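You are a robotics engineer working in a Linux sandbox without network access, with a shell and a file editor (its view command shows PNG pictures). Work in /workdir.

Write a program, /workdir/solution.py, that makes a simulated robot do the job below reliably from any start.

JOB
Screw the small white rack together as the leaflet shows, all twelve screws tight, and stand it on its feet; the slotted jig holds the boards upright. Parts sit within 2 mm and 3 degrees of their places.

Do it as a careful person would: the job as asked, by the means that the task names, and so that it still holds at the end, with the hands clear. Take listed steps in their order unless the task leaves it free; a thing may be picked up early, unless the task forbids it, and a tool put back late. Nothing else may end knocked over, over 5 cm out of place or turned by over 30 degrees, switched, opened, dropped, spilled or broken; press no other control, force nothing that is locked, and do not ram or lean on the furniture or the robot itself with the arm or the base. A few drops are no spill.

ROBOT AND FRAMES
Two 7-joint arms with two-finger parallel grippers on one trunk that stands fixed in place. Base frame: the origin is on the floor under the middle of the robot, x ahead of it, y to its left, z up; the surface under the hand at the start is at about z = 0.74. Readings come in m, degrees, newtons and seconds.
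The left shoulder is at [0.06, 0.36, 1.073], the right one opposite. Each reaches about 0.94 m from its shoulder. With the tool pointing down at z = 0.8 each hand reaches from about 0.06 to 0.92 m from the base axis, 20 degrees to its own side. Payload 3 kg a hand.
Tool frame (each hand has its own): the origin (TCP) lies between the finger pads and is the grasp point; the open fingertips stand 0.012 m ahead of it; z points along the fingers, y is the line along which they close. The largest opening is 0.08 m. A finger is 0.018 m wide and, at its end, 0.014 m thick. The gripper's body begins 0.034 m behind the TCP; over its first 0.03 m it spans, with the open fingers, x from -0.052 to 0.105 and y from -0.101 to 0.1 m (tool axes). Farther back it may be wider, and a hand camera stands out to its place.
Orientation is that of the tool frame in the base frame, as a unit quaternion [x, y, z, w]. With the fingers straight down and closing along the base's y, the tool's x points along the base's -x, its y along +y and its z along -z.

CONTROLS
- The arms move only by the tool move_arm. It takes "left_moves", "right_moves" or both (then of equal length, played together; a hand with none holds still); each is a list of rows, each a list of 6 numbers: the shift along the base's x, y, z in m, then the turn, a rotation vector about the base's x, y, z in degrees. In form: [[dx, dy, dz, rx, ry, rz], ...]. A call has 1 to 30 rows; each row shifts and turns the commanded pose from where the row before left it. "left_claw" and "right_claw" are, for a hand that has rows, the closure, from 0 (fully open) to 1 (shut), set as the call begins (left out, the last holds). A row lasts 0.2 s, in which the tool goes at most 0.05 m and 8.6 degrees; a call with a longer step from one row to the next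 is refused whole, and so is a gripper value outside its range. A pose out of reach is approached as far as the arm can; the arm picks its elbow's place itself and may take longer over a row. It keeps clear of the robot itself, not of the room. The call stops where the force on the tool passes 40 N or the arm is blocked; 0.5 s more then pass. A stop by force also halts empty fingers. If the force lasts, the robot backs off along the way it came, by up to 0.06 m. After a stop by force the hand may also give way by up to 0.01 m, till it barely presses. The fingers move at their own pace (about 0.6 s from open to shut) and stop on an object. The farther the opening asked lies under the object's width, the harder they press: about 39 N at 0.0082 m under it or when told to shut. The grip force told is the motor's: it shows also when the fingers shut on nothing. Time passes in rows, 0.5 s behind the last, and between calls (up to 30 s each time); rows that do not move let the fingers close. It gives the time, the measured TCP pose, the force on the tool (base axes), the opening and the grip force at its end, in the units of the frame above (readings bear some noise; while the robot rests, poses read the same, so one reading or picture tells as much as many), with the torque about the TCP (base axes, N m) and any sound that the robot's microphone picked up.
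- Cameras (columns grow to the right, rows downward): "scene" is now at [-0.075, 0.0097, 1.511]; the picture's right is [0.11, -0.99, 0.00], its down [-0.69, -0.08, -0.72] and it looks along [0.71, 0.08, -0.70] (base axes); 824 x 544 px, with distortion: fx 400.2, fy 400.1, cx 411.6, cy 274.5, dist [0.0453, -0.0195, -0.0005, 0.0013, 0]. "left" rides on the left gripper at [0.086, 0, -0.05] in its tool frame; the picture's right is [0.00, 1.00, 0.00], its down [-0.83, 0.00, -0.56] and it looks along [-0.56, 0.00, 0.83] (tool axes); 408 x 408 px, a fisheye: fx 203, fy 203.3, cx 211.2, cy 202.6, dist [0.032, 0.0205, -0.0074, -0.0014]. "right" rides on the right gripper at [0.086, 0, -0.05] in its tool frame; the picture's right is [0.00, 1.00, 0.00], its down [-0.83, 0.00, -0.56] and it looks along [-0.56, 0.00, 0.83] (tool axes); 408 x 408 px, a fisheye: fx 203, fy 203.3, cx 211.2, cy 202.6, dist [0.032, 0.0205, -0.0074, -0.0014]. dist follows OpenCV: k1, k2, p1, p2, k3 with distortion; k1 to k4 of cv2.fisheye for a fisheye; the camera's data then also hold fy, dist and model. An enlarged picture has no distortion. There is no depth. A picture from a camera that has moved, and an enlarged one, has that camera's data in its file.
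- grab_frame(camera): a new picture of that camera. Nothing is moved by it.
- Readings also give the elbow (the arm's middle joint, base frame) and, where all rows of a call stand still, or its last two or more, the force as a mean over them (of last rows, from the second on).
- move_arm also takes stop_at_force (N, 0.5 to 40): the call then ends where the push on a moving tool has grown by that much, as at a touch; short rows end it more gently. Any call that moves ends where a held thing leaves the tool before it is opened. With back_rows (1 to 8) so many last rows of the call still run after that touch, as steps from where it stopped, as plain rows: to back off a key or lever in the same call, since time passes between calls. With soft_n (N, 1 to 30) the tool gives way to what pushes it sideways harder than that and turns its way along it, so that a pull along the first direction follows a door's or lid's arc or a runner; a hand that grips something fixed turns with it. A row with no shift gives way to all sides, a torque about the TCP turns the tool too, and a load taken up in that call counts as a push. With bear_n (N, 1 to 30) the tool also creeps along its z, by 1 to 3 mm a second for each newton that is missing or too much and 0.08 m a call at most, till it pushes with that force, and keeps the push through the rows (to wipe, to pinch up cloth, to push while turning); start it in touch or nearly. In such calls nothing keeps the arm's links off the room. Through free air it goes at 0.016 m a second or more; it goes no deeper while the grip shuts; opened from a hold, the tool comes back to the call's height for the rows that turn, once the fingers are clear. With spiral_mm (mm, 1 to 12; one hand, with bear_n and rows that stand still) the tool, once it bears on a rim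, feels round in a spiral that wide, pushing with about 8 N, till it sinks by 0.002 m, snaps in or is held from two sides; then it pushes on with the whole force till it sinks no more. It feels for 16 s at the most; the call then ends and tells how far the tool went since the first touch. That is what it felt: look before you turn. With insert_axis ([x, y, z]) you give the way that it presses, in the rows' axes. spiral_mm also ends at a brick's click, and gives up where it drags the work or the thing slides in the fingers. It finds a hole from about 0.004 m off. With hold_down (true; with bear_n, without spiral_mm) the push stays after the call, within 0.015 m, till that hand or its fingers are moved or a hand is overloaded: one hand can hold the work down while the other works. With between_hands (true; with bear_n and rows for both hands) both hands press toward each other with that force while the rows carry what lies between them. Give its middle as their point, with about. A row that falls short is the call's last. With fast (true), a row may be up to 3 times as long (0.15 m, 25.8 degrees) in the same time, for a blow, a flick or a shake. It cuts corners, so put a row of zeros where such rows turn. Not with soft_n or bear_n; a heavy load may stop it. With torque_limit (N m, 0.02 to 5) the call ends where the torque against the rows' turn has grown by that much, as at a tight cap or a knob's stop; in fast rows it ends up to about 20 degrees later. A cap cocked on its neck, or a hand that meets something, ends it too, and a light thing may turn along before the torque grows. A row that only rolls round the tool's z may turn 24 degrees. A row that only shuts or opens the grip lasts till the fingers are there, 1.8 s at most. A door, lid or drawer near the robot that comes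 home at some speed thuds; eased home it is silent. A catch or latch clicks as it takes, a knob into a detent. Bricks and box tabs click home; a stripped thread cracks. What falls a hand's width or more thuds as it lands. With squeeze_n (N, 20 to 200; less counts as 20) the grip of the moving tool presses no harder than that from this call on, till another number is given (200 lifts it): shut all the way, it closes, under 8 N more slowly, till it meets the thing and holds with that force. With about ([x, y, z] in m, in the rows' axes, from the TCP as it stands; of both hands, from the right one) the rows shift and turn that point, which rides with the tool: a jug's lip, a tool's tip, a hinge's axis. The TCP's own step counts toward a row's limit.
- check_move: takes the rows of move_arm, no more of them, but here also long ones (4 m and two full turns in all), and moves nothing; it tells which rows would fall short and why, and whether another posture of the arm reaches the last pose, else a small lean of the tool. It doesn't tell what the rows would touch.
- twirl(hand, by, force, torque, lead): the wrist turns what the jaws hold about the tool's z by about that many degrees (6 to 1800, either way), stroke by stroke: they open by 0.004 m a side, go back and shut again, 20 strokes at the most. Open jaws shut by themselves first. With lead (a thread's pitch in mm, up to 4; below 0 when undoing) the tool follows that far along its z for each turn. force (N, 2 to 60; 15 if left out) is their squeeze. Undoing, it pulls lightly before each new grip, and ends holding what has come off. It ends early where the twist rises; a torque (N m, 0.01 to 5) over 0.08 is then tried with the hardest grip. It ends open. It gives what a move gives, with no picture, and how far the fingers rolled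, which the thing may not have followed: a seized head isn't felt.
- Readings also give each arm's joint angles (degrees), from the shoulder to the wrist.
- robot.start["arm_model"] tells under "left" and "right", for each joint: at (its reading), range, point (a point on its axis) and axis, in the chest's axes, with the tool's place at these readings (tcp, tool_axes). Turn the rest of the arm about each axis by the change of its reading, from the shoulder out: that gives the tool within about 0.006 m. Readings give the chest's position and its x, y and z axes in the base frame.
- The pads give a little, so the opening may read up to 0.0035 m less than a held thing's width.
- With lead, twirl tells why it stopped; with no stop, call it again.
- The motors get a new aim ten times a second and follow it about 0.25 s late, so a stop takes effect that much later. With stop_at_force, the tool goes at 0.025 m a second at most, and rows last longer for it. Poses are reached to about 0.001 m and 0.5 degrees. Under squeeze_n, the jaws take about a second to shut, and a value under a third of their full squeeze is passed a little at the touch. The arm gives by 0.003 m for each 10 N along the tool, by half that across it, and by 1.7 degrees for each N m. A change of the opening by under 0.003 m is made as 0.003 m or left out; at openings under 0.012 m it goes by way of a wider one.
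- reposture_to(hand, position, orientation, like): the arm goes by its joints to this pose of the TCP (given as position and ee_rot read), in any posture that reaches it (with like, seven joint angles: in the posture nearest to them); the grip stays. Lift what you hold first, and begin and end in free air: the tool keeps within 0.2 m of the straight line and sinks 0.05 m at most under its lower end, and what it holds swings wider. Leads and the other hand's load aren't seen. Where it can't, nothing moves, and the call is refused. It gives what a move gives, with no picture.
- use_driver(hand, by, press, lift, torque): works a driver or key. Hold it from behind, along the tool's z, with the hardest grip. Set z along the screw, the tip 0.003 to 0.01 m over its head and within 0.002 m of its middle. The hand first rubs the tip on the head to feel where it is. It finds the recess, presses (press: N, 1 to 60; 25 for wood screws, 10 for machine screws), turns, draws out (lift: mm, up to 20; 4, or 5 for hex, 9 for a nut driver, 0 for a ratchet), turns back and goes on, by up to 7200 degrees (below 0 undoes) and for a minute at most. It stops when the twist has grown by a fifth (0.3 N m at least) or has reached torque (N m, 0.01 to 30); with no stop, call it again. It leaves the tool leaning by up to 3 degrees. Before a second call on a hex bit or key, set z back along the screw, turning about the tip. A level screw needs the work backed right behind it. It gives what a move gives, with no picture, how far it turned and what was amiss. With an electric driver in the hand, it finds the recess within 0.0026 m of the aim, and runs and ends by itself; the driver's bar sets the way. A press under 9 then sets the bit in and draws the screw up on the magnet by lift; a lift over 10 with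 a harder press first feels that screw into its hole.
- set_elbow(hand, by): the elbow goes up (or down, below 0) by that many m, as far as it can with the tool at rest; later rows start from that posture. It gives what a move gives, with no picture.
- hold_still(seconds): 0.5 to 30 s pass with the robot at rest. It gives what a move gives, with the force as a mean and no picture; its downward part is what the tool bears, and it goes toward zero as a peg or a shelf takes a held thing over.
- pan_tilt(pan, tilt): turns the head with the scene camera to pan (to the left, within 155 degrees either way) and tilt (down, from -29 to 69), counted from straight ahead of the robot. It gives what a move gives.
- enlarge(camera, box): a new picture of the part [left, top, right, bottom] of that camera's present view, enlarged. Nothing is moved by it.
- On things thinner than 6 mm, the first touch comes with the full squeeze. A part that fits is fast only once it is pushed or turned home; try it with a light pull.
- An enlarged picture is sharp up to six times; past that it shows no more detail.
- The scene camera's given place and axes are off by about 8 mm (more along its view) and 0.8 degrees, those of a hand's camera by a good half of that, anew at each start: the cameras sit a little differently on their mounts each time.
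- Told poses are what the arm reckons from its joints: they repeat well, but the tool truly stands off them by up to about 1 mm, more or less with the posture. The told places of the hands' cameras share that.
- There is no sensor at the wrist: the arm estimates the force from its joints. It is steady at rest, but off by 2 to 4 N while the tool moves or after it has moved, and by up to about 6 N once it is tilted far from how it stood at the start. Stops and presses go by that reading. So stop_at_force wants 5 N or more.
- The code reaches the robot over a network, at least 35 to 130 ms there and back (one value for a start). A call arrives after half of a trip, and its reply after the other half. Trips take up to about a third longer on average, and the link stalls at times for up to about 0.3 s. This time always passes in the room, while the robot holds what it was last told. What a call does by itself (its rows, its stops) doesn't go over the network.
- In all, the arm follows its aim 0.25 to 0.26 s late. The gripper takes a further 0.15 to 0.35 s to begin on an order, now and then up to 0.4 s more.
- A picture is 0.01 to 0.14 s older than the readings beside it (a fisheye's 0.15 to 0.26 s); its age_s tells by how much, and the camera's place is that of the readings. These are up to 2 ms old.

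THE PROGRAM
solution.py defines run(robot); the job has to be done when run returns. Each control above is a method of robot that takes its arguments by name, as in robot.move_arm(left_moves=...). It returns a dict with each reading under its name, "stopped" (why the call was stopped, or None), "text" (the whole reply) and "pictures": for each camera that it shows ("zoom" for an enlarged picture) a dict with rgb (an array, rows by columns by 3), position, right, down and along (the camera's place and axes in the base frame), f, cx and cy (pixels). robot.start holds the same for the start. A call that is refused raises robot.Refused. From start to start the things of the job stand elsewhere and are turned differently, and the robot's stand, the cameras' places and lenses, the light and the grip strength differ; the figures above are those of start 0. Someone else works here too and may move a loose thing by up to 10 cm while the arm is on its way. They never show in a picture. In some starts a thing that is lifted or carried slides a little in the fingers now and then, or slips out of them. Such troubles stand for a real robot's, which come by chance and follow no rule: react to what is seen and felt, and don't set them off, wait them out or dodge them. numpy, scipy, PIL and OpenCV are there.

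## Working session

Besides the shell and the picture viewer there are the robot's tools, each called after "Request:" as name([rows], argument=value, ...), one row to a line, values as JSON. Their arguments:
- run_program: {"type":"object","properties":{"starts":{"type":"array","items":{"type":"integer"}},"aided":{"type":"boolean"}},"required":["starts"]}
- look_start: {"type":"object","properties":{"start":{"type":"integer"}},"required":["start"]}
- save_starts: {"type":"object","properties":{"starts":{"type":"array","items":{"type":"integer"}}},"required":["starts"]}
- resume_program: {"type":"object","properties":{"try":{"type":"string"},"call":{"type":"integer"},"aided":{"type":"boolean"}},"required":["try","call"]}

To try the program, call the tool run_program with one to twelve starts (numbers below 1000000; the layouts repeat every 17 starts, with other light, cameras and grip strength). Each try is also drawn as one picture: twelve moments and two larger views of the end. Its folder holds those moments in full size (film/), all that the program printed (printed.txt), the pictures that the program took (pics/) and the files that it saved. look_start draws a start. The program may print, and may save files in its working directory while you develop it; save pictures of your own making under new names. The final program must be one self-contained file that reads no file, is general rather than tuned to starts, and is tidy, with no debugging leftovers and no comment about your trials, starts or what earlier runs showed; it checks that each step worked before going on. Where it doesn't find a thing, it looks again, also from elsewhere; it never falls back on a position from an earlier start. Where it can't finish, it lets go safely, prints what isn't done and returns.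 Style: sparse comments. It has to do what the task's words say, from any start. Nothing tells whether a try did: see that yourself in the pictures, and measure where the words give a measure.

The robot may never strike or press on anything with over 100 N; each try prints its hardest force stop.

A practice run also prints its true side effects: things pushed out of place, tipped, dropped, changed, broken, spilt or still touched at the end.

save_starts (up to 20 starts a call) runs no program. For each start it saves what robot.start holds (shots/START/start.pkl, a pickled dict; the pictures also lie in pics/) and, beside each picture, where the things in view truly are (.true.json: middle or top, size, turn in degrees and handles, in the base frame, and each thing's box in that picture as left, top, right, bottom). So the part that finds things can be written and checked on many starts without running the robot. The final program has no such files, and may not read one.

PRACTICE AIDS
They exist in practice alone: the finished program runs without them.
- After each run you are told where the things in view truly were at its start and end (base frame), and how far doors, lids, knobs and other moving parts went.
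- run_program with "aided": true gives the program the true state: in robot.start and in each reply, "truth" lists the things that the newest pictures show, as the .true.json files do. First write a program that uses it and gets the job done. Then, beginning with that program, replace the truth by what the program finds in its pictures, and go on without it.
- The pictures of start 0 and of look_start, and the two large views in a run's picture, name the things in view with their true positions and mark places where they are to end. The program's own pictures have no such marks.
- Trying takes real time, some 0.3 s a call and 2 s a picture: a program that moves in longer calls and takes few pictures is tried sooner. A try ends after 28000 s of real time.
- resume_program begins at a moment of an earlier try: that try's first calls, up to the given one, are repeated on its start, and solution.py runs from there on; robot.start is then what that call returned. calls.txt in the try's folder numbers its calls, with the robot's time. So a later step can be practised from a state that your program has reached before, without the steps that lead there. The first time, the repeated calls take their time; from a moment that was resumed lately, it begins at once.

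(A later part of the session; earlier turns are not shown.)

```bash
cd /workdir; cat src/f_bench.py src/g_stock.py
```

```text
# ---------------------------------------------------------------- the bench

def viewpoint(target, yaw, tilt, ahead, distance):
    """The tool pose whose camera has the target `ahead` degrees before the tool's axis."""
    return Pose.holding(CAMERA.p + spin(-Y * ahead) @ Z * distance, target, attitude(yaw, tilt))


class Bench:
    """The robot, what is known of the things, and moves that keep clear of them."""

    def __init__(self, robot):
        self.robot, self.state = robot, robot.start
        self.lens = dict(robot.start['pictures'])
        self.left, self.right = Arm(self, 'left'), Arm(self, 'right')
        self.scene_fix = Pose()
        self.table, self.table_front = 0.74, 0.4
        self.things = []

    def call(self, name, **arguments):
        try:
            reply = getattr(self.robot, name)(**arguments)
        except self.robot.Refused as refusal:
            raise Trouble(f'{name} was refused: {refusal}') from None
        if 'left_position' in reply:
            self.state = reply
        return reply

    def enlarge(self, camera, pixels, pad):
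        size = np.array(self.lens[camera]['rgb'].shape[1::-1], float)
        low, high = np.clip(pixels.min(0) - pad, 0, size), np.clip(pixels.max(0) + pad, 0, size)
        half = size / 2 * np.clip(((high - low) / size).max(), 1 / 6, 1)
        middle = np.clip((low + high) / 2, half, size - half)
        box = [int(round(v)) for v in (*(middle - half), *(middle + half))]
        return self.call('enlarge', camera=camera, box=box)['pictures']['zoom']

    def scene(self, points):
        lens = self.lens['scene']
        local = (np.reshape(points, (-1, 3)) - lens['position']) @ np.c_[lens['right'], lens['down'], lens['along']]
        view = View(self.enlarge('scene', np.array([lens['cx'], lens['cy']]) + lens['f'] * local[:, :2] / local[:, 2:], 8))
        view.pose = view.pose @ self.scene_fix
        return view

    def overview(self):
        return [self.scene([(x, y, self.table + 0.04) for x in (0.5, 1.0) for y in span])
                for span in ((-0.1, 0.68), (-0.6, 0.18))]

    def obstacles(self, without=()):
        boxes = Boxes([(self.table_front - 0.01, 1.5), (-0.9, 0.9), (self.table - 0.04, self.table)])
        for thing in self.things:
            if thing not in (*without, self.left.held, self.right.held):
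                boxes += thing.solid
        return boxes

    def other(self, arm):
        return self.left if arm is self.right else self.right

    def room(self, arm, poses, boxes, width=None, start=None):
        """The least gap along the poses, from the joints `start` or in easy postures; -1 where the arm can't follow."""
        least, last = 1.0, start
        for pose in poses:
            joints = arm.links.easy(pose) if start is None else arm.links.nearest(pose, last)
            if joints is None or last is not None and abs(joints - last).max() > 45:
                return -1.0
            last = joints
            least = min(least, (arm.hand(pose, width) + arm.links.boxes(joints)).gap(boxes))
            if least < -0.005:
                break
        return least

    def headroom(self, arm, pose, boxes, width=None):
        """The least gap of the hand and arm on their way straight down to a pose."""
        column = [pose + Z * z for z in np.arange(0, 0.2, 0.015)]
        hands = sum((arm.hand(above, width, load=False) for above in column), Boxes())
        return min(hands.gap(boxes), self.room(arm, column[::4], boxes, width))

    def route(self, arm, start, goal, width=None, margin=0.01, without=()):
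        """Poses that lead up, across and down to the goal, as low as is clear; or None."""
        boxes = self.obstacles(without) + self.other(arm).body()
        ends = [arm.links.easy(pose, 0) for pose in (start, goal)]
        if ends[1] is None:
            return None
        halfway = arm.links.frames((ends[0] + ends[1]) / 2)[-1] if ends[0] is not None else None
        for back, z in itertools.product((0, 0.08, 0.16), [0, *np.arange(self.table + 0.04, 1.25, 0.025)]):
            up, down = (pose.at_height(max(z, pose.p[2])) for pose in (start, goal))
            if z and z < min(start.p[2], goal.p[2]):
                continue
            way = [up, down]
            if back or halfway is not None and abs(ends[0] - ends[1])[6] > 100:
                R = halfway.R if halfway is not None else goal.R
                way.insert(1, Pose((up.p + down.p) / 2 - X * back, R))
            across = [pose for a, b in zip(way, way[1:]) for pose in a.toward(b, 0.025, 10)]
            if self.room(arm, [up] + across, boxes, width) >= margin:
                return [pose for pose, before in zip(way + [goal], [start] + way) if max(pose.apart(before)) > 1e-4]
        return None

    def swing(self, arm, goal, margin=0.02):
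        """Go by the joints, from and to as low above the ends as is clear, for a change of posture."""
        boxes = self.obstacles() + self.other(arm).body()
        for rise, drop in sorted(itertools.product(np.arange(0, 0.25, 0.04), repeat=2), key=sum):
            up, down = arm.aim + Z * rise, goal + Z * drop
            first, last = arm.links.nearest(up, arm.joints), arm.links.easy(down)
            if last is None:
                last = next(iter(arm.links.roomy(down)), None)
            if first is None or last is None:
                continue
            if all((arm.hand(arm.links.frames(joints)[-1]) + arm.links.boxes(joints)).gap(boxes) > margin
                   for joints in np.linspace(first, last, 25)):
                if rise:
                    arm.move(up)
                arm.reposture(down, last)
                return
        raise Trouble(f'no clear way for the {arm.side} hand')

    def travel(self, arm, goal, width=None, margin=0.01, without=(), **options):
        arm.raise_elbow()
        way = None if arm.flipped else self.route(arm, arm.aim, goal, max(arm.width, width or 0), margin, without)
        if way is None:
            self.swing(arm, goal)
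        arm.move(*way or [goal], width=width, **options)
        if arm.told.apart(goal)[0] > 0.002:
            arm.aim = arm.told
            arm.move(goal, **options)

    def park(self, arm):
        place = Pose((0.42, 0.52 if arm is self.left else -0.44, 1.06), attitude())
        if arm.aim.apart(place)[0] > 0.01:
            self.travel(arm, place)

    def take_stance(self, arm, target, stance, width=None):
        """Bring the camera to a stance (yaw, tilt, ahead, distance, sideways) toward the target, if it can get there."""
        yaw, tilt, ahead, distance, sideways = stance
        bearing = heading(target - arm.links.shoulder) / 2
        for more in (0, 8, 16):
            pose = viewpoint(target, bearing + yaw, tilt + more, ahead, distance) + level(bearing + 90) * sideways
            if self.room(arm, [pose], self.obstacles() + self.other(arm).body(), OPEN) > 0.02:
                self.travel(arm, pose, width, 0.02, rest=2)
                return True
        return False

    def survey(self, arm, target, points, stances, width=None):
        views = [arm.look(points) for stance in stances if self.take_stance(arm, target, stance, width)]
        if not views:
            raise Trouble(f'the {arm.side} camera cannot get a view')
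        return views

    def touch(self, arm, place, yaw):
        """The height at which the shut fingers meet a firm surface near the place."""
        for tilt in (0, 10, 20):
            R = attitude(yaw, tilt)
            above = Pose(place + Z * (0.012 + reach_down(R)), R)
            if arm.links.easy(above - Z * 0.02) is not None:
                break
        self.travel(arm, above + Z * 0.015, width=0)
        arm.move(above, step=0.008, rest=1)
        if not arm.move(above - Z * 0.024, step=0.003, feel=True, stop_at_force=6):
            raise Trouble('nothing was felt where the frame was seen')
        height = arm.exact().p[2] - reach_down(R)
        arm.move(above + Z * 0.03)
        return height

    def calibrate(self, arm, frame):
        """Find the hand camera's true mount from the holes of a frame and a touch on it; gives the frame's pose."""
        shape = FRAMES[0]
        first = self.survey(arm, frame.p, frame.p + [(x, y, 0) for x in (-0.15, 0.15) for y in (-0.22, 0.22)],
                            [(0, 10, 15, 0.28, 0)])
        frame = locate(LADDER, first, frame.p, (0.11, 0.11), frame.yaw, 32)[0][0]
        views = self.survey(arm, frame.p, frame(HOLES * [1.15, 1.5, 1]), [
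            (0, 10, 20, 0.22, 0), (50, 10, 28, 0.26, 0), (0, 15, 20, 0.24, -0.07), (-50, 10, 28, 0.26, 0),
            (0, 15, 20, 0.24, 0.07), (0, -5, 45, 0.32, 0), (0, 25, -5, 0.32, 0), (0, 38, 5, 0.22, 0)])
        seen = [(view, marks) for view in views if (marks := hole_marks(view, shape, frame, 0.018))]
        if len(seen) < 5:
            raise Trouble('too few views of the frame to calibrate on')
        units = np.array([1e-3] * 3 + [0.1] * 3)

        def errors(change, height):
            for view, _ in seen:
                view.pose = view.tool @ CAMERA.nudged(change[:6] * units)
            moved = frame.nudged(change[6:] * units)
            return np.r_[np.concatenate([misfit(view, marks, moved) for view, marks in seen]) * 1e3,
                         change[:6] * 0.01, change[9:11] * 0.05, [(moved.p[2] - height) * 1e3] * 8 if height else []]

        fit = least_squares(errors, np.zeros(12), loss='soft_l1', f_scale=0.2, args=(None,))
        if np.percentile(abs(fit.fun), 85) > 0.4:
            raise Trouble('the views of the frame disagree')
        middle = frame.nudged(fit.x[6:] * units).p
        height = self.touch(arm, middle, 0)
        self.note('touch', (height - middle[2]) * 1e3)
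        if abs(height - middle[2]) > 0.007:
            raise Trouble('the frame is not where it was')
        fit = least_squares(errors, fit.x, loss='soft_l1', f_scale=0.2, args=(height,))
        arm.mount = CAMERA.nudged(fit.x[:6] * units)
        return frame.nudged(fit.x[6:] * units)

    def calibrate_scene(self, frame):
        """Correct the scene camera's pose by a frame whose true pose is known."""
        view = self.scene(frame(HOLES * 1.6))
        marks = hole_marks(view, FRAMES[0], locate(LADDER, [view], frame.p, (0.04, 0.04), frame.yaw, 8, 1)[0][0], 0.01)
        if marks is None or len(marks[0]) < 8:
            return
        told, units = view.pose, np.array([0.008] * 3 + [0.8] * 3)

        def errors(change):
            view.pose = told.nudged(change * units)
            return np.r_[misfit(view, marks, frame) / 3e-4, change]

        self.scene_fix = self.scene_fix.nudged(least_squares(errors, np.zeros(6), loss='soft_l1', f_scale=3).x * units)

    def persist(self, step, *arguments, tries=4):
        """Do a step, and after a trouble do it again from where things are."""
        for attempt in range(1, tries + 1):
            try:
                return step(*arguments)
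            except Trouble as trouble:
                if attempt == tries:
                    raise Failure(trouble) from None
                self.note(f'{trouble}; trying again')

    def note(self, *words):
        print(f'{self.state["t"]:6.1f}', *words, flush=True)


# ---------------------------------------------------------------- taking stock

FROM_ABOVE, FROM_CLOSE, FROM_AFAR = (0, 15, 10, 0.26, 0), (0, 15, -3, 0.17, 0), (0, 20, 10, 0.38, 0)


def block(name, *spans, pose=Pose()):
    return Thing(Shape(name, Boxes(*spans)), pose)


def facing(pose, yaw):
    """Of a symmetric thing's two poses, the one that heads nearer to the yaw."""
    return pose if abs(wrap(pose.yaw - yaw)) <= 90 else pose.turned(spin(Z * 180))


class Workshop(Bench):
    """Finds the things and keeps track of them."""

    def __init__(self, robot):
        super().__init__(robot)
        self.loose, self.tight, self.jig_home, self.jig_free = [], [], None, False

    def clear_view(self):
        for arm in sorted((self.left, self.right), key=lambda arm: abs(arm.told.p[1])):
            self.park(arm)
        return self.overview()

    def find(self, shape, views, height, turn=90, count=3):
        found = locate(shape, views, np.array([0.75, 0.05, self.table + height]), (0.25, 0.6), turn=turn, count=count)
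        if found[0][1] < 0.25:
            raise Trouble(f'cannot find the {shape.name}')
        return [pose for pose, _ in found]

    def find_frames(self, views):
        first, *others = self.find(LADDER, views, 0.02, count=5)
        second = next((pose for pose in others if pose.apart(first)[0] > 0.13), None)
        if second is None:
            raise Trouble('cannot find both frames')
        return sorted((first, second), key=lambda pose: abs(pose.p[1]))

    def find_table_front(self, views, limit):
        """The first long edge of the table top that lies nearer than the limit."""
        points = grid(Pose((limit - 0.1, 0, self.table)), (0.1, 0.35), 0.002)
        strength = cue_map('edge', views, points)[..., 0].mean(0)
        columns = np.nonzero(strength > 0.6 * strength.max())[0]
        return points[0, columns[-1], 0]

    def calibrate_arm(self, arm):
        top = self.table
        self.things = [block('unknown', [(0.55, 1.1), (-0.5, 0.65), (top, top + 0.11)],
                             [(0.78, 1.1), (-0.45, 0.3), (top, top + 0.23)])]
        views = self.clear_view()
        near, far = self.find_frames(views)
        holder = self.find(HOLDER, views, 0, turn=30)[0]
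        self.things = [block('unknown', [(0.5, 1.1), (-0.6, 0.65), (top, top + 0.015)],
                             [(near.p[0] + 0.05, 1.1), (-0.6, 0.65), (top, top + 0.045)],
                             [(0.55, 1.1), (far.p[1] + 0.05, 0.7), (top, top + 0.11)],
                             [(holder.p[0] + 0.04, 1.1), (-0.7, holder.p[1] + 0.1), (top, top + 0.23)])]
        frame = self.calibrate(arm, near)
        self.park(arm)
        return frame

    def calibrate_cameras(self):
        self.call('pan_tilt', pan=0, tilt=45)
        self.lens['scene'] = self.call('grab_frame', camera='scene')['pictures']['scene']
        poses = [self.persist(self.calibrate_arm, arm, tries=6) for arm in (self.left, self.right)]
        self.table = np.mean([pose.p[2] for pose in poses]) - THICK
        self.calibrate_scene(poses[1])

    def take_stock(self):
        views, top = self.clear_view(), self.table
        self.frames = [Thing(shape, pose.at_height(top + height))
                       for shape, pose, height in zip(FRAMES, self.find_frames(views), (THICK, CLEATS + THICK))]
        self.jig = Thing(JIG, self.find(JIG, views, JIG_HEIGHT)[0])
        self.holder = Thing(HOLDER, self.find(HOLDER, views, 0, turn=30)[0])
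        self.driver = Thing(DRIVER, self.holder.pose @ Pose(DRIVER_HOLE))
        self.hand_driver = Thing(Shape('hand driver', HAND_DRIVER), self.holder.pose)
        boards = self.find(BOARDS, views, 0.008 + BOARD_WIDTH / 2)[0]
        self.boards = [Thing(BOARD, boards @ Pose(Y * y)) for y in (-0.05, 0, 0.05)]
        self.table_front = self.find_table_front(views, min(thing.corners(0)[:, 0].min()
                                                            for thing in (self.holder, self.jig)) - 0.02)
        insert = block('insert', [(-0.15, 0.15), (-0.24, 0.1), (-0.056, -0.047)], pose=boards)
        self.things = [*self.frames, self.jig, self.holder, self.driver, self.hand_driver, *self.boards, insert,
                       self.backdrop(self.jig, 0.5, 0), self.backdrop(self.frames[1], 0.1, 0.3)]
        middle = (self.holder.corners(0)[:, 1].max() + insert.corners(0)[:, 1].min()) / 2
        self.work_place = Pose((self.table_front + 0.085, middle + 0.02, top + JIG_HEIGHT))

    def backdrop(self, thing, right, left):
        """The space behind a thing, where the leaflet leans."""
        x = max(thing.corners(0)[:, 0].max(), self.holder.corners(0)[:, 0].max()) + 0.035
        y = thing.corners(0)[:, 1]
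        return block('backdrop', [(0, 0.3), (y.min() - right, y.max() + left), (0, 0.32)],
                     pose=Pose((x, 0, self.table), spin(Y * 20)))

    def others(self, *things):
        return self.obstacles(things)

    def measure(self, thing, pose, views, free, reach, holes=4):
        """How well the views bear out a thing near a pose (0: not at all), and the pose. Holes count before edges."""
        shape, cover, support = thing.shape, self.others(thing), 0
        for arm in (self.left, self.right):
            cover += arm.hand(arm.told, load=arm.held is not thing)
        if shape not in FRAMES or self.loose:
            fitted, share, count = refine(shape, views, pose, free, (reach, 0.003, 0.0015, 0.001), cover=cover)
            self.note('edges', shape.name, count, round(share, 2), fitted.p.round(4), spin_of(fitted.R).round(2))
            if count >= 30 and share > 0.4:
                support, pose = count, fitted
        if len(shape.holes) and not (shape in FRAMES and self.loose):
            rough = pose if support else refine(shape, views, pose, FLAT, (reach,), hole_marks)[0]
            fitted, share, count = refine(shape, views, rough, free, (0.003, 0.002), hole_marks)
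            self.note('holes', shape.name, count, round(share, 2), fitted.p.round(4), spin_of(fitted.R).round(2))
            if count >= holes and share > 0.7:
                support, pose = support + 20 * count, fitted
        return support, pose

    def fit(self, thing, views, free=LEVEL, reach=0.006, holes=4):
        """Update a thing's pose from the views, if they bear it out."""
        support, thing.pose = self.measure(thing, thing.pose, views, free, reach, holes)
        return support > 0

    def glance(self, arm, thing):
        """Close pictures of a thing from where the hand is."""
        if thing.shape in (*FRAMES, SHELVES):
            return [arm.look(thing.pose(rectangle((u - 0.014, u + 0.014), (-0.055, 0.055))[:, 0])) for u in (-PITCH, 0, PITCH)]
        if thing.shape is JIG:
            return [arm.look(thing.pose(rectangle((-0.065, 0.065), (y - 0.04, y + 0.04))[:, 0])) for y in (-PITCH, 0, PITCH)]
        if thing is arm.held and thing.shape is BOARD:
            return [arm.look(thing.pose(Boxes([span, (-0.012, 0.012), (0.04, 0.055)]).corners()))
                    for span in ((-0.09, -0.03), (0.03, 0.09))]
        return [arm.look(thing.corners(0.015))]

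    def check_grip(self, arm, free, turns=(0,)):
        """Measure how the held thing sits in the fingers, in which it may have turned; gives the views."""
        thing = arm.held
        views = self.glance(arm, thing)
        tool = views[0].tool
        support, pose = max((self.measure(thing, tool @ Pose(R=spin(Y * turn)) @ arm.grip, views, free, 0.006) for turn in turns),
                            key=lambda measured: measured[0])
        if support:
            thing.pose, arm.grip = pose, tool.inverse() @ pose
        return views

    def places(self, arm, thing, width):
        """Where a thing may be: where it was, then what the hand's camera and the head's turn up around there."""
        last = thing.pose
        yield last
        for by_hand in (True, False):
            thing.pose = last
            if by_hand and not self.take_stance(arm, last.p, FROM_AFAR, width):
                continue
            views = [arm.look(thing.corners(0.08))] if by_hand else self.clear_view()
            found = locate(LADDER if thing.shape in FRAMES else thing.shape, views, last.p, (0.13, 0.13), last.yaw, 40)
            measured = [self.measure(thing, facing(pose, last.yaw), views, FLAT, 0.01) for pose, _ in found]
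            yield from (pose for _, pose in sorted(measured, key=lambda pair: -pair[0])[:2 if by_hand else 3])
        thing.pose = last

    def sight(self, arm, thing, stance, free=LEVEL, width=None):
        """Measure a thing with the hand's camera, searching for it if it has moved; gives the views."""
        for pose in self.places(arm, thing, width):
            thing.pose = pose
            if self.take_stance(arm, pose.p, stance, width):
                views = self.glance(arm, thing)
                if self.fit(thing, views, free, holes=5):
                    return views
        raise Trouble(f'cannot find the {thing.shape.name} again')
```

```bash
cd /workdir; cat src/h_parts.py src/h_tool.py
```

```text
# ---------------------------------------------------------------- frames, jig and boards

def frame_grips():
    """Tool poses on a lying frame with the width they meet, the best first."""
    places = [(0, 0, 90, 0.016), (0.04, 0.0555, 0, THICK), (0.04, -0.0555, 0, THICK)]
    for (u, v, yaw, width), tilt, side, roll in itertools.product(places, (10, 25, 35), (0, 180), (0, 180)):
        R = attitude(yaw + side, tilt, roll)
        yield Pose((u, v, reach_down(R) - 0.0105), R), width


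BOARD_GRIP = Pose((-0.01, 0, BOARD_WIDTH / 2 - 0.013), attitude(0, 10))
UPRIGHT = spin(Y * 90) @ spin(X * 180)
CORNER = np.array([BOARD_LENGTH / 2, 0, BOARD_WIDTH / 2])
DOWN = dict(insert_axis=[0, 0, -1], feel=True)


def slot_offset(view, rim, pitch=0.0001):
    """How far to the side of its expected place on the rim a slot shows."""
    tones = view.plan(grid(rim, (0.0025, 0.015), pitch)).mean(axis=(1, 2))
    steps = np.gradient(cv2.GaussianBlur(tones[None], (0, 0), 2.5)[0])
    width = round(SLOT_RIM / pitch)
    match = np.sqrt(np.maximum(-steps[:-width], 0) * np.maximum(steps[width:], 0))
    return (match.argmax() - (len(match) - 1) / 2) * pitch if match.max() > 0.015 else 0.0


class Joiner(Workshop):
    """Handles the frames, the jig and the boards."""

    def choose(self, arm, thing, grips, goals):
        """A grip that serves both where the thing is and at one of the goals."""
        boxes = self.others(thing)
        for (grip, width), goal in itertools.product(grips, goals):
            if all(self.room(arm, [pose @ grip + Z * 0.04, pose @ grip], boxes, width + 0.014) > 0.001
                   for pose in (thing.pose, goal)):
                return grip, width, goal
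        raise Trouble(f'no grip on the {thing.shape.name} is within reach')

    def grasp(self, arm, thing, grip, width, hover=0.04, free=LEVEL):
        """Hover over the grip, look once more, go down and shut the fingers."""
        self.travel(arm, thing.pose @ grip + Z * hover, width=width + 0.014, rest=2)
        before = thing.pose
        if not self.fit(thing, self.glance(arm, thing), free) or before.apart(thing.pose)[0] > 0.01:
            raise Trouble(f'the {thing.shape.name} is not where it was')
        goal = thing.pose @ grip
        arm.move(goal + Z * 0.014, step=0.02)
        arm.move(goal, step=0.005, stop_at_force=12)
        arm.take(thing, width)

    def set_down(self, arm, goal, width, hover=0.03):
        tool = arm.carrying(goal)
        self.travel(arm, tool + Z * hover)
        arm.move(tool + Z * 0.008, step=0.015)
        arm.move(tool - Z * 0.002, step=0.003, feel=True, stop_at_force=8)
        arm.release(width)
        arm.back_off(Z * 0.04)

    def inspect_frame(self, frame):
        """Measure a frame and see which way its round corner lies."""
        self.sight(self.left, frame, FROM_ABOVE, FREE)
        self.take_stance(self.left, frame.pose.p - X * 0.12 * abs(frame.pose.R[0, 0]), FROM_ABOVE)
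        ends = [self.left.look(frame.pose(rectangle((u - 0.05, u + 0.05), (-0.08, 0.08))[:, 0])) for u in (-0.145, 0.145)]
        frame.shape, frame.pose = identify_frame(ends, frame.pose)

    def clear_work_place(self):
        """Lay the first frame on the second."""
        arm, (first, second) = self.left, self.frames
        if not arm.held:
            for frame in (second, first):
                self.inspect_frame(frame)
            if first.shape is second.shape:
                raise Trouble('the frames do not look like a pair')
            goals = [second.pose @ Pose((0.02, 0, THICK), spin(Z * turn)) @ Pose(-X * 0.02) for turn in (0, 180)]
            grip, width, self.pile = self.choose(arm, first, frame_grips(), goals)
            self.grasp(arm, first, grip, width)
        arm.move(arm.aim + Z * 0.03, step=0.015)
        self.set_down(arm, self.pile, arm.width + 0.014)
        self.park(arm)

    def drag_jig(self, goal):
        """Drag the jig with the open fingertips on its top."""
        arm, jig = self.left, self.jig
        for tilt, back, yaw in ((15, 0.01, 0), (22, 0.01, 0), (30, 0.01, 0), (30, 0.025, -15), (38, 0.035, -20)):
            R = attitude(yaw, tilt)
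            grip = Pose((-back, 0, reach_down(R)), R)
            poses = [jig.pose @ grip + Z * 0.025, jig.pose @ grip, *(jig.pose @ grip).toward(goal @ grip, 0.03, 5)]
            if self.room(arm, poses, self.others(jig), OPEN) > 0.002:
                break
        else:
            raise Trouble('the jig is out of reach')
        self.travel(arm, poses[0])
        arm.raise_elbow()
        arm.move(poses[1], step=0.008)
        arm.move(rest=4, bear_n=27, **DOWN)
        arm.move(poses[-1], step=0.008, turn=1.5, bear_n=27, **DOWN)
        arm.back_off(Z * 0.04)

    def fetch_jig(self):
        jig, goal = self.jig, self.work_place
        for attempt in range(7):
            self.sight(self.left, jig, FROM_ABOVE, FLAT, OPEN)
            self.jig_home = self.jig_home or jig.pose
            distance, angle = jig.pose.apart(goal)
            if distance < 0.01 + 0.002 * attempt and angle < 4 + attempt:
                return self.park(self.left)
            # The arm gives and the fingers slip, so the hand goes a little farther than the jig is to.
            beyond = -np.sign(jig.pose.yaw) * min(abs(jig.pose.yaw), 2 + attempt)
            self.drag_jig(goal.turned(spin(Z * beyond)) + unit(goal.p - jig.pose.p) * 0.006)
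            jig.pose = goal
        raise Trouble('the jig does not slide')

    def in_slot(self, slot):
        return self.jig.pose @ Pose((0, slot * PITCH, BOARD_LENGTH / 2 - SLOT_DEPTH), UPRIGHT)

    def entering(self, slot, ahead, depth, lean=0):
        """The tool pose with the held board's near corner so far from its place in the slot's mouth."""
        seat, axes = self.in_slot(slot), self.jig.pose.R
        return self.left.carrying(Pose.holding(CORNER, seat(CORNER) + axes @ [ahead, 0, SLOT_DEPTH - depth],
                                               spin(-axes[:, 1] * lean) @ seat.R))

    def lead_in(self, slot, aside):
        """Put the board's near corner in, swing the board upright along the slot's end and push; tells whether it is in."""
        arm, jig, free = self.left, self.jig, FREE[[0, 1, 2, 4, 5]]
        view = self.check_grip(arm, free, (0, 7, -7))[-1]
        window = jig.pose.local(view.hit(view.project(arm.held.pose(CORNER)), jig.pose.p))[0] - 0.0035
        offset = slot_offset(view, jig.pose @ Pose((window, slot * PITCH, 0)))
        self.note('slot', offset * 1e3, window)
        jig.pose += jig.pose.R[:, 1] * offset
        corner, before, start = arm.grip(CORNER), arm.grip, self.entering(slot, 0.006, -0.005, 8)
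        arm.settle(start + jig.pose.R[:, 1] * aside, corner, 3)
        trim = start.inverse() @ arm.aim
        for path, step, force in (([(0.006, 0.007, 8)], 0.002, 8), ([(-0.001, 0.007, 8), (-0.002, 0.007, 0)], 0.002, 10),
                                  ([(-0.001, 0.015, 0), (0, SLOT_DEPTH + 0.006, 0)], 0.003, 10)):
            if arm.move(*(self.entering(slot, *place) @ trim for place in path), step=step, turn=1.2, about=corner,
                        feel=True, stop_at_force=force):
                break
        short = arm.told.p[2] - self.entering(slot, 0, SLOT_DEPTH).p[2]
        self.note('short', short * 1e3, path, arm.force, arm.reading('wrist_torque'))
        if SLOT_DEPTH / 2 > short > 0.004:
            arm.move(rest=5, bear_n=18, **DOWN)
            short = arm.told.p[2] - self.entering(slot, 0, SLOT_DEPTH).p[2]
        if short < 0.007:
            self.check_grip(arm, free, (0, 7, -7, 15, -15))
            self.note('turned', before.apart(arm.grip))
            if before.apart(arm.grip)[1] < 4:
                return True
        arm.back_off(Z * max(SLOT_DEPTH + 0.01 - short, 0.01), step=0.005)
        return False

    def insert_board(self, board, slot):
        arm = self.left
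        if arm.held:
            self.travel(arm, arm.aim + [-0.05, 0.15, 0.15])
            self.sight(self.right, self.jig, FROM_ABOVE, FLAT)
            self.park(self.right)
        else:
            self.sight(arm, self.jig, FROM_ABOVE, FLAT, OPEN)
            self.sight(arm, board, FROM_ABOVE, FLAT)
            self.grasp(arm, board, BOARD_GRIP, THICK, free=FLAT)
            arm.move(arm.aim + Z * 0.045, step=0.015)
        for aside in (0, 0, -0.0012, 0.0012):
            self.travel(arm, self.entering(slot, 0.006, -0.02, 8), margin=0.004)
            arm.move(self.entering(slot, 0.006, -0.01, 8), step=0.004, rest=2, stop_at_force=10)
            if self.lead_in(slot, aside):
                break
        else:
            raise Trouble('the board does not go into its slot')
        arm.release(0.034)
        arm.back_off(self.jig.pose.R @ [-0.05, 0, 0.01], step=0.02)
        board.pose = self.in_slot(slot)

    def stand_boards(self):
        for board, slot in zip(self.boards, (-1, 0, 1)):
            self.persist(self.insert_board, board, slot)
        self.shelves = Thing(SHELVES, self.jig.pose @ Pose.flat(0, 0, BOARD_LENGTH - SLOT_DEPTH, 90))
        self.things = [thing for thing in self.things if thing not in self.boards] + [self.shelves]

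    def find_holes(self, thing):
        """Where the six holes of the standing boards or of a frame on them are, seen from close above."""
        views = self.sight(self.left, thing, FROM_CLOSE, FLAT, OPEN)
        places = thing.pose(HOLES)
        for k, place in enumerate(places):
            pixel = find_hole(views[k // 2], Pose(place), thing.shape.radius, 0.002)
            if pixel is not None:
                places[k] = views[k // 2].hit(pixel, place)
        self.note('holes at', (thing.pose.local(places) - HOLES)[:, :2].ravel() * 1e3)
        return places

    def lay_frame(self, frame):
        """Lay the frame on the boards with its holes over their pilot holes."""
        arm, shelves = self.left, self.shelves
        if arm.held:
            self.set_down(arm, self.pile, arm.width + 0.014)
        pilots = self.find_holes(shelves)
        goal = shelves.pose + Z * THICK
        grip, width, _ = self.choose(arm, frame, frame_grips(), [goal])
        # The arm's small errors depend on its posture, so the boards are sighted from where the frame will be held.
        self.travel(arm, goal @ grip + Z * 0.01, rest=2)
        aim = refine(SHELVES, self.glance(arm, shelves), shelves.pose, FLAT, (0.004, 0.002), hole_marks)
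        self.note('aim', aim[1:], (aim[0].p - shelves.pose.p) * 1e3, aim[0].yaw - shelves.pose.yaw)
        aim = aim[0] + Z * THICK
        self.sight(arm, frame, FROM_ABOVE, FREE)
        self.pile = frame.pose
        for attempt in range(3):
            self.grasp(arm, frame, grip, width, free=FREE)
            if attempt:
                arm.move(arm.aim + Z * 0.004, step=0.004, rest=2)
            else:
                arm.move(arm.aim + Z * 0.03, step=0.015)
                self.travel(arm, arm.carrying(aim) + Z * 0.02, rest=2)
            self.check_grip(arm, FREE)
            arm.move(arm.carrying(aim) + Z * 0.003, step=0.008, rest=2)
            arm.settle(arm.carrying(aim) + Z * 0.003, arm.grip.p, 3)
            arm.move(arm.aim - Z * 0.003, step=0.002, rest=1)
            arm.release(width + 0.012)
            arm.back_off(Z * 0.03, step=0.01)
            frame.pose = goal
            self.misses = (pilots - self.find_holes(frame)) * [1, 1, 0]
            self.note('misses', self.misses[:, :2].ravel() * 1e3)
            if np.linalg.norm((goal(HOLES) - frame.pose(HOLES))[:, :2], axis=1).max() < 0.0011:
                break
        self.frame, self.loose, self.tight = frame, [], []


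# ---------------------------------------------------------------- the electric driver

DRIVER_GRIP = Pose((0, 0, 0.198), attitude(0, 35))
PAST_DRIVER = (0, 35, -20, 0.38, 0)


class Toolkeeper(Joiner):
    """Takes the electric driver, aims it and puts it back."""

    def check_holder(self):
        self.sight(self.right, self.holder, PAST_DRIVER, FLAT)
        self.hand_driver.pose = self.holder.pose

    def take_driver(self):
        arm, driver = self.right, self.driver
        if arm.held is not driver:
            self.check_holder()
            driver.pose = self.holder.pose @ Pose(DRIVER_HOLE)
            goal = driver.pose @ DRIVER_GRIP
            self.travel(arm, goal - goal.R[:, 2] * 0.06, width=0.066)
            arm.move(goal, step=0.01, stop_at_force=10)
            arm.settle(goal, tries=1)
            arm.take(driver, 0.042)
        if (rise := self.table + STAND + 0.013 - self.bit()[2]) > 0.002:
            arm.move(arm.aim + Z * rise, step=0.008, stop_at_force=20)

    def return_driver(self):
        arm = self.right
        self.take_driver()
        self.check_holder()
        seat = arm.carrying(self.holder.pose @ Pose(DRIVER_HOLE))
        self.travel(arm, seat + Z * (STAND + 0.004), margin=0.005, rest=2)
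        arm.settle(seat + Z * (STAND - PLATE + 0.003), arm.grip.p)
        self.note('down', arm.move(seat - Z * 0.002, step=0.004, feel=True, stop_at_force=8), (arm.told.p - seat.p) * 1e3, arm.force)
        if arm.told.p[2] > seat.p[2] + 0.01:
            arm.move(rest=3, bear_n=7, spiral_mm=4, **DOWN)
            self.note('spiral', (arm.told.p - seat.p) * 1e3)
        if arm.told.p[2] > seat.p[2] + 0.01:
            arm.back_off(Z * (seat.p[2] + STAND + 0.01 - arm.told.p[2]), step=0.008)
            raise Trouble('the driver does not go into its stand')
        arm.release(0.066)
        arm.back_off(-seat.R[:, 2] * 0.06, step=0.015)

    def bit(self):
        return self.right.told(self.right.grip.p)

    def aim_bit(self, place):
        arm = self.right
        arm.settle(Pose.holding(arm.grip.p, place, arm.aim.R), arm.grip.p)

    def upright_over(self, place, height, clear):
        """The tool pose that holds the upright thing with its origin so high over a place, turned to be in reach."""
        arm, boxes = self.right, self.obstacles() + self.left.body()
        bearing = heading(place - arm.links.shoulder)
        for yaw in bearing + np.array([-15, -5, -25, 5, -35, 15]):
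            pose = arm.carrying(Pose.flat(*(place + Z * height), yaw))
            if (self.room(arm, [pose + level(bearing) * 0.008], Boxes()) > 0
                    and arm.hand(pose - Z * clear, load=False).gap(boxes) > 0.004):
                return pose
        raise Trouble('the place is out of reach')
```

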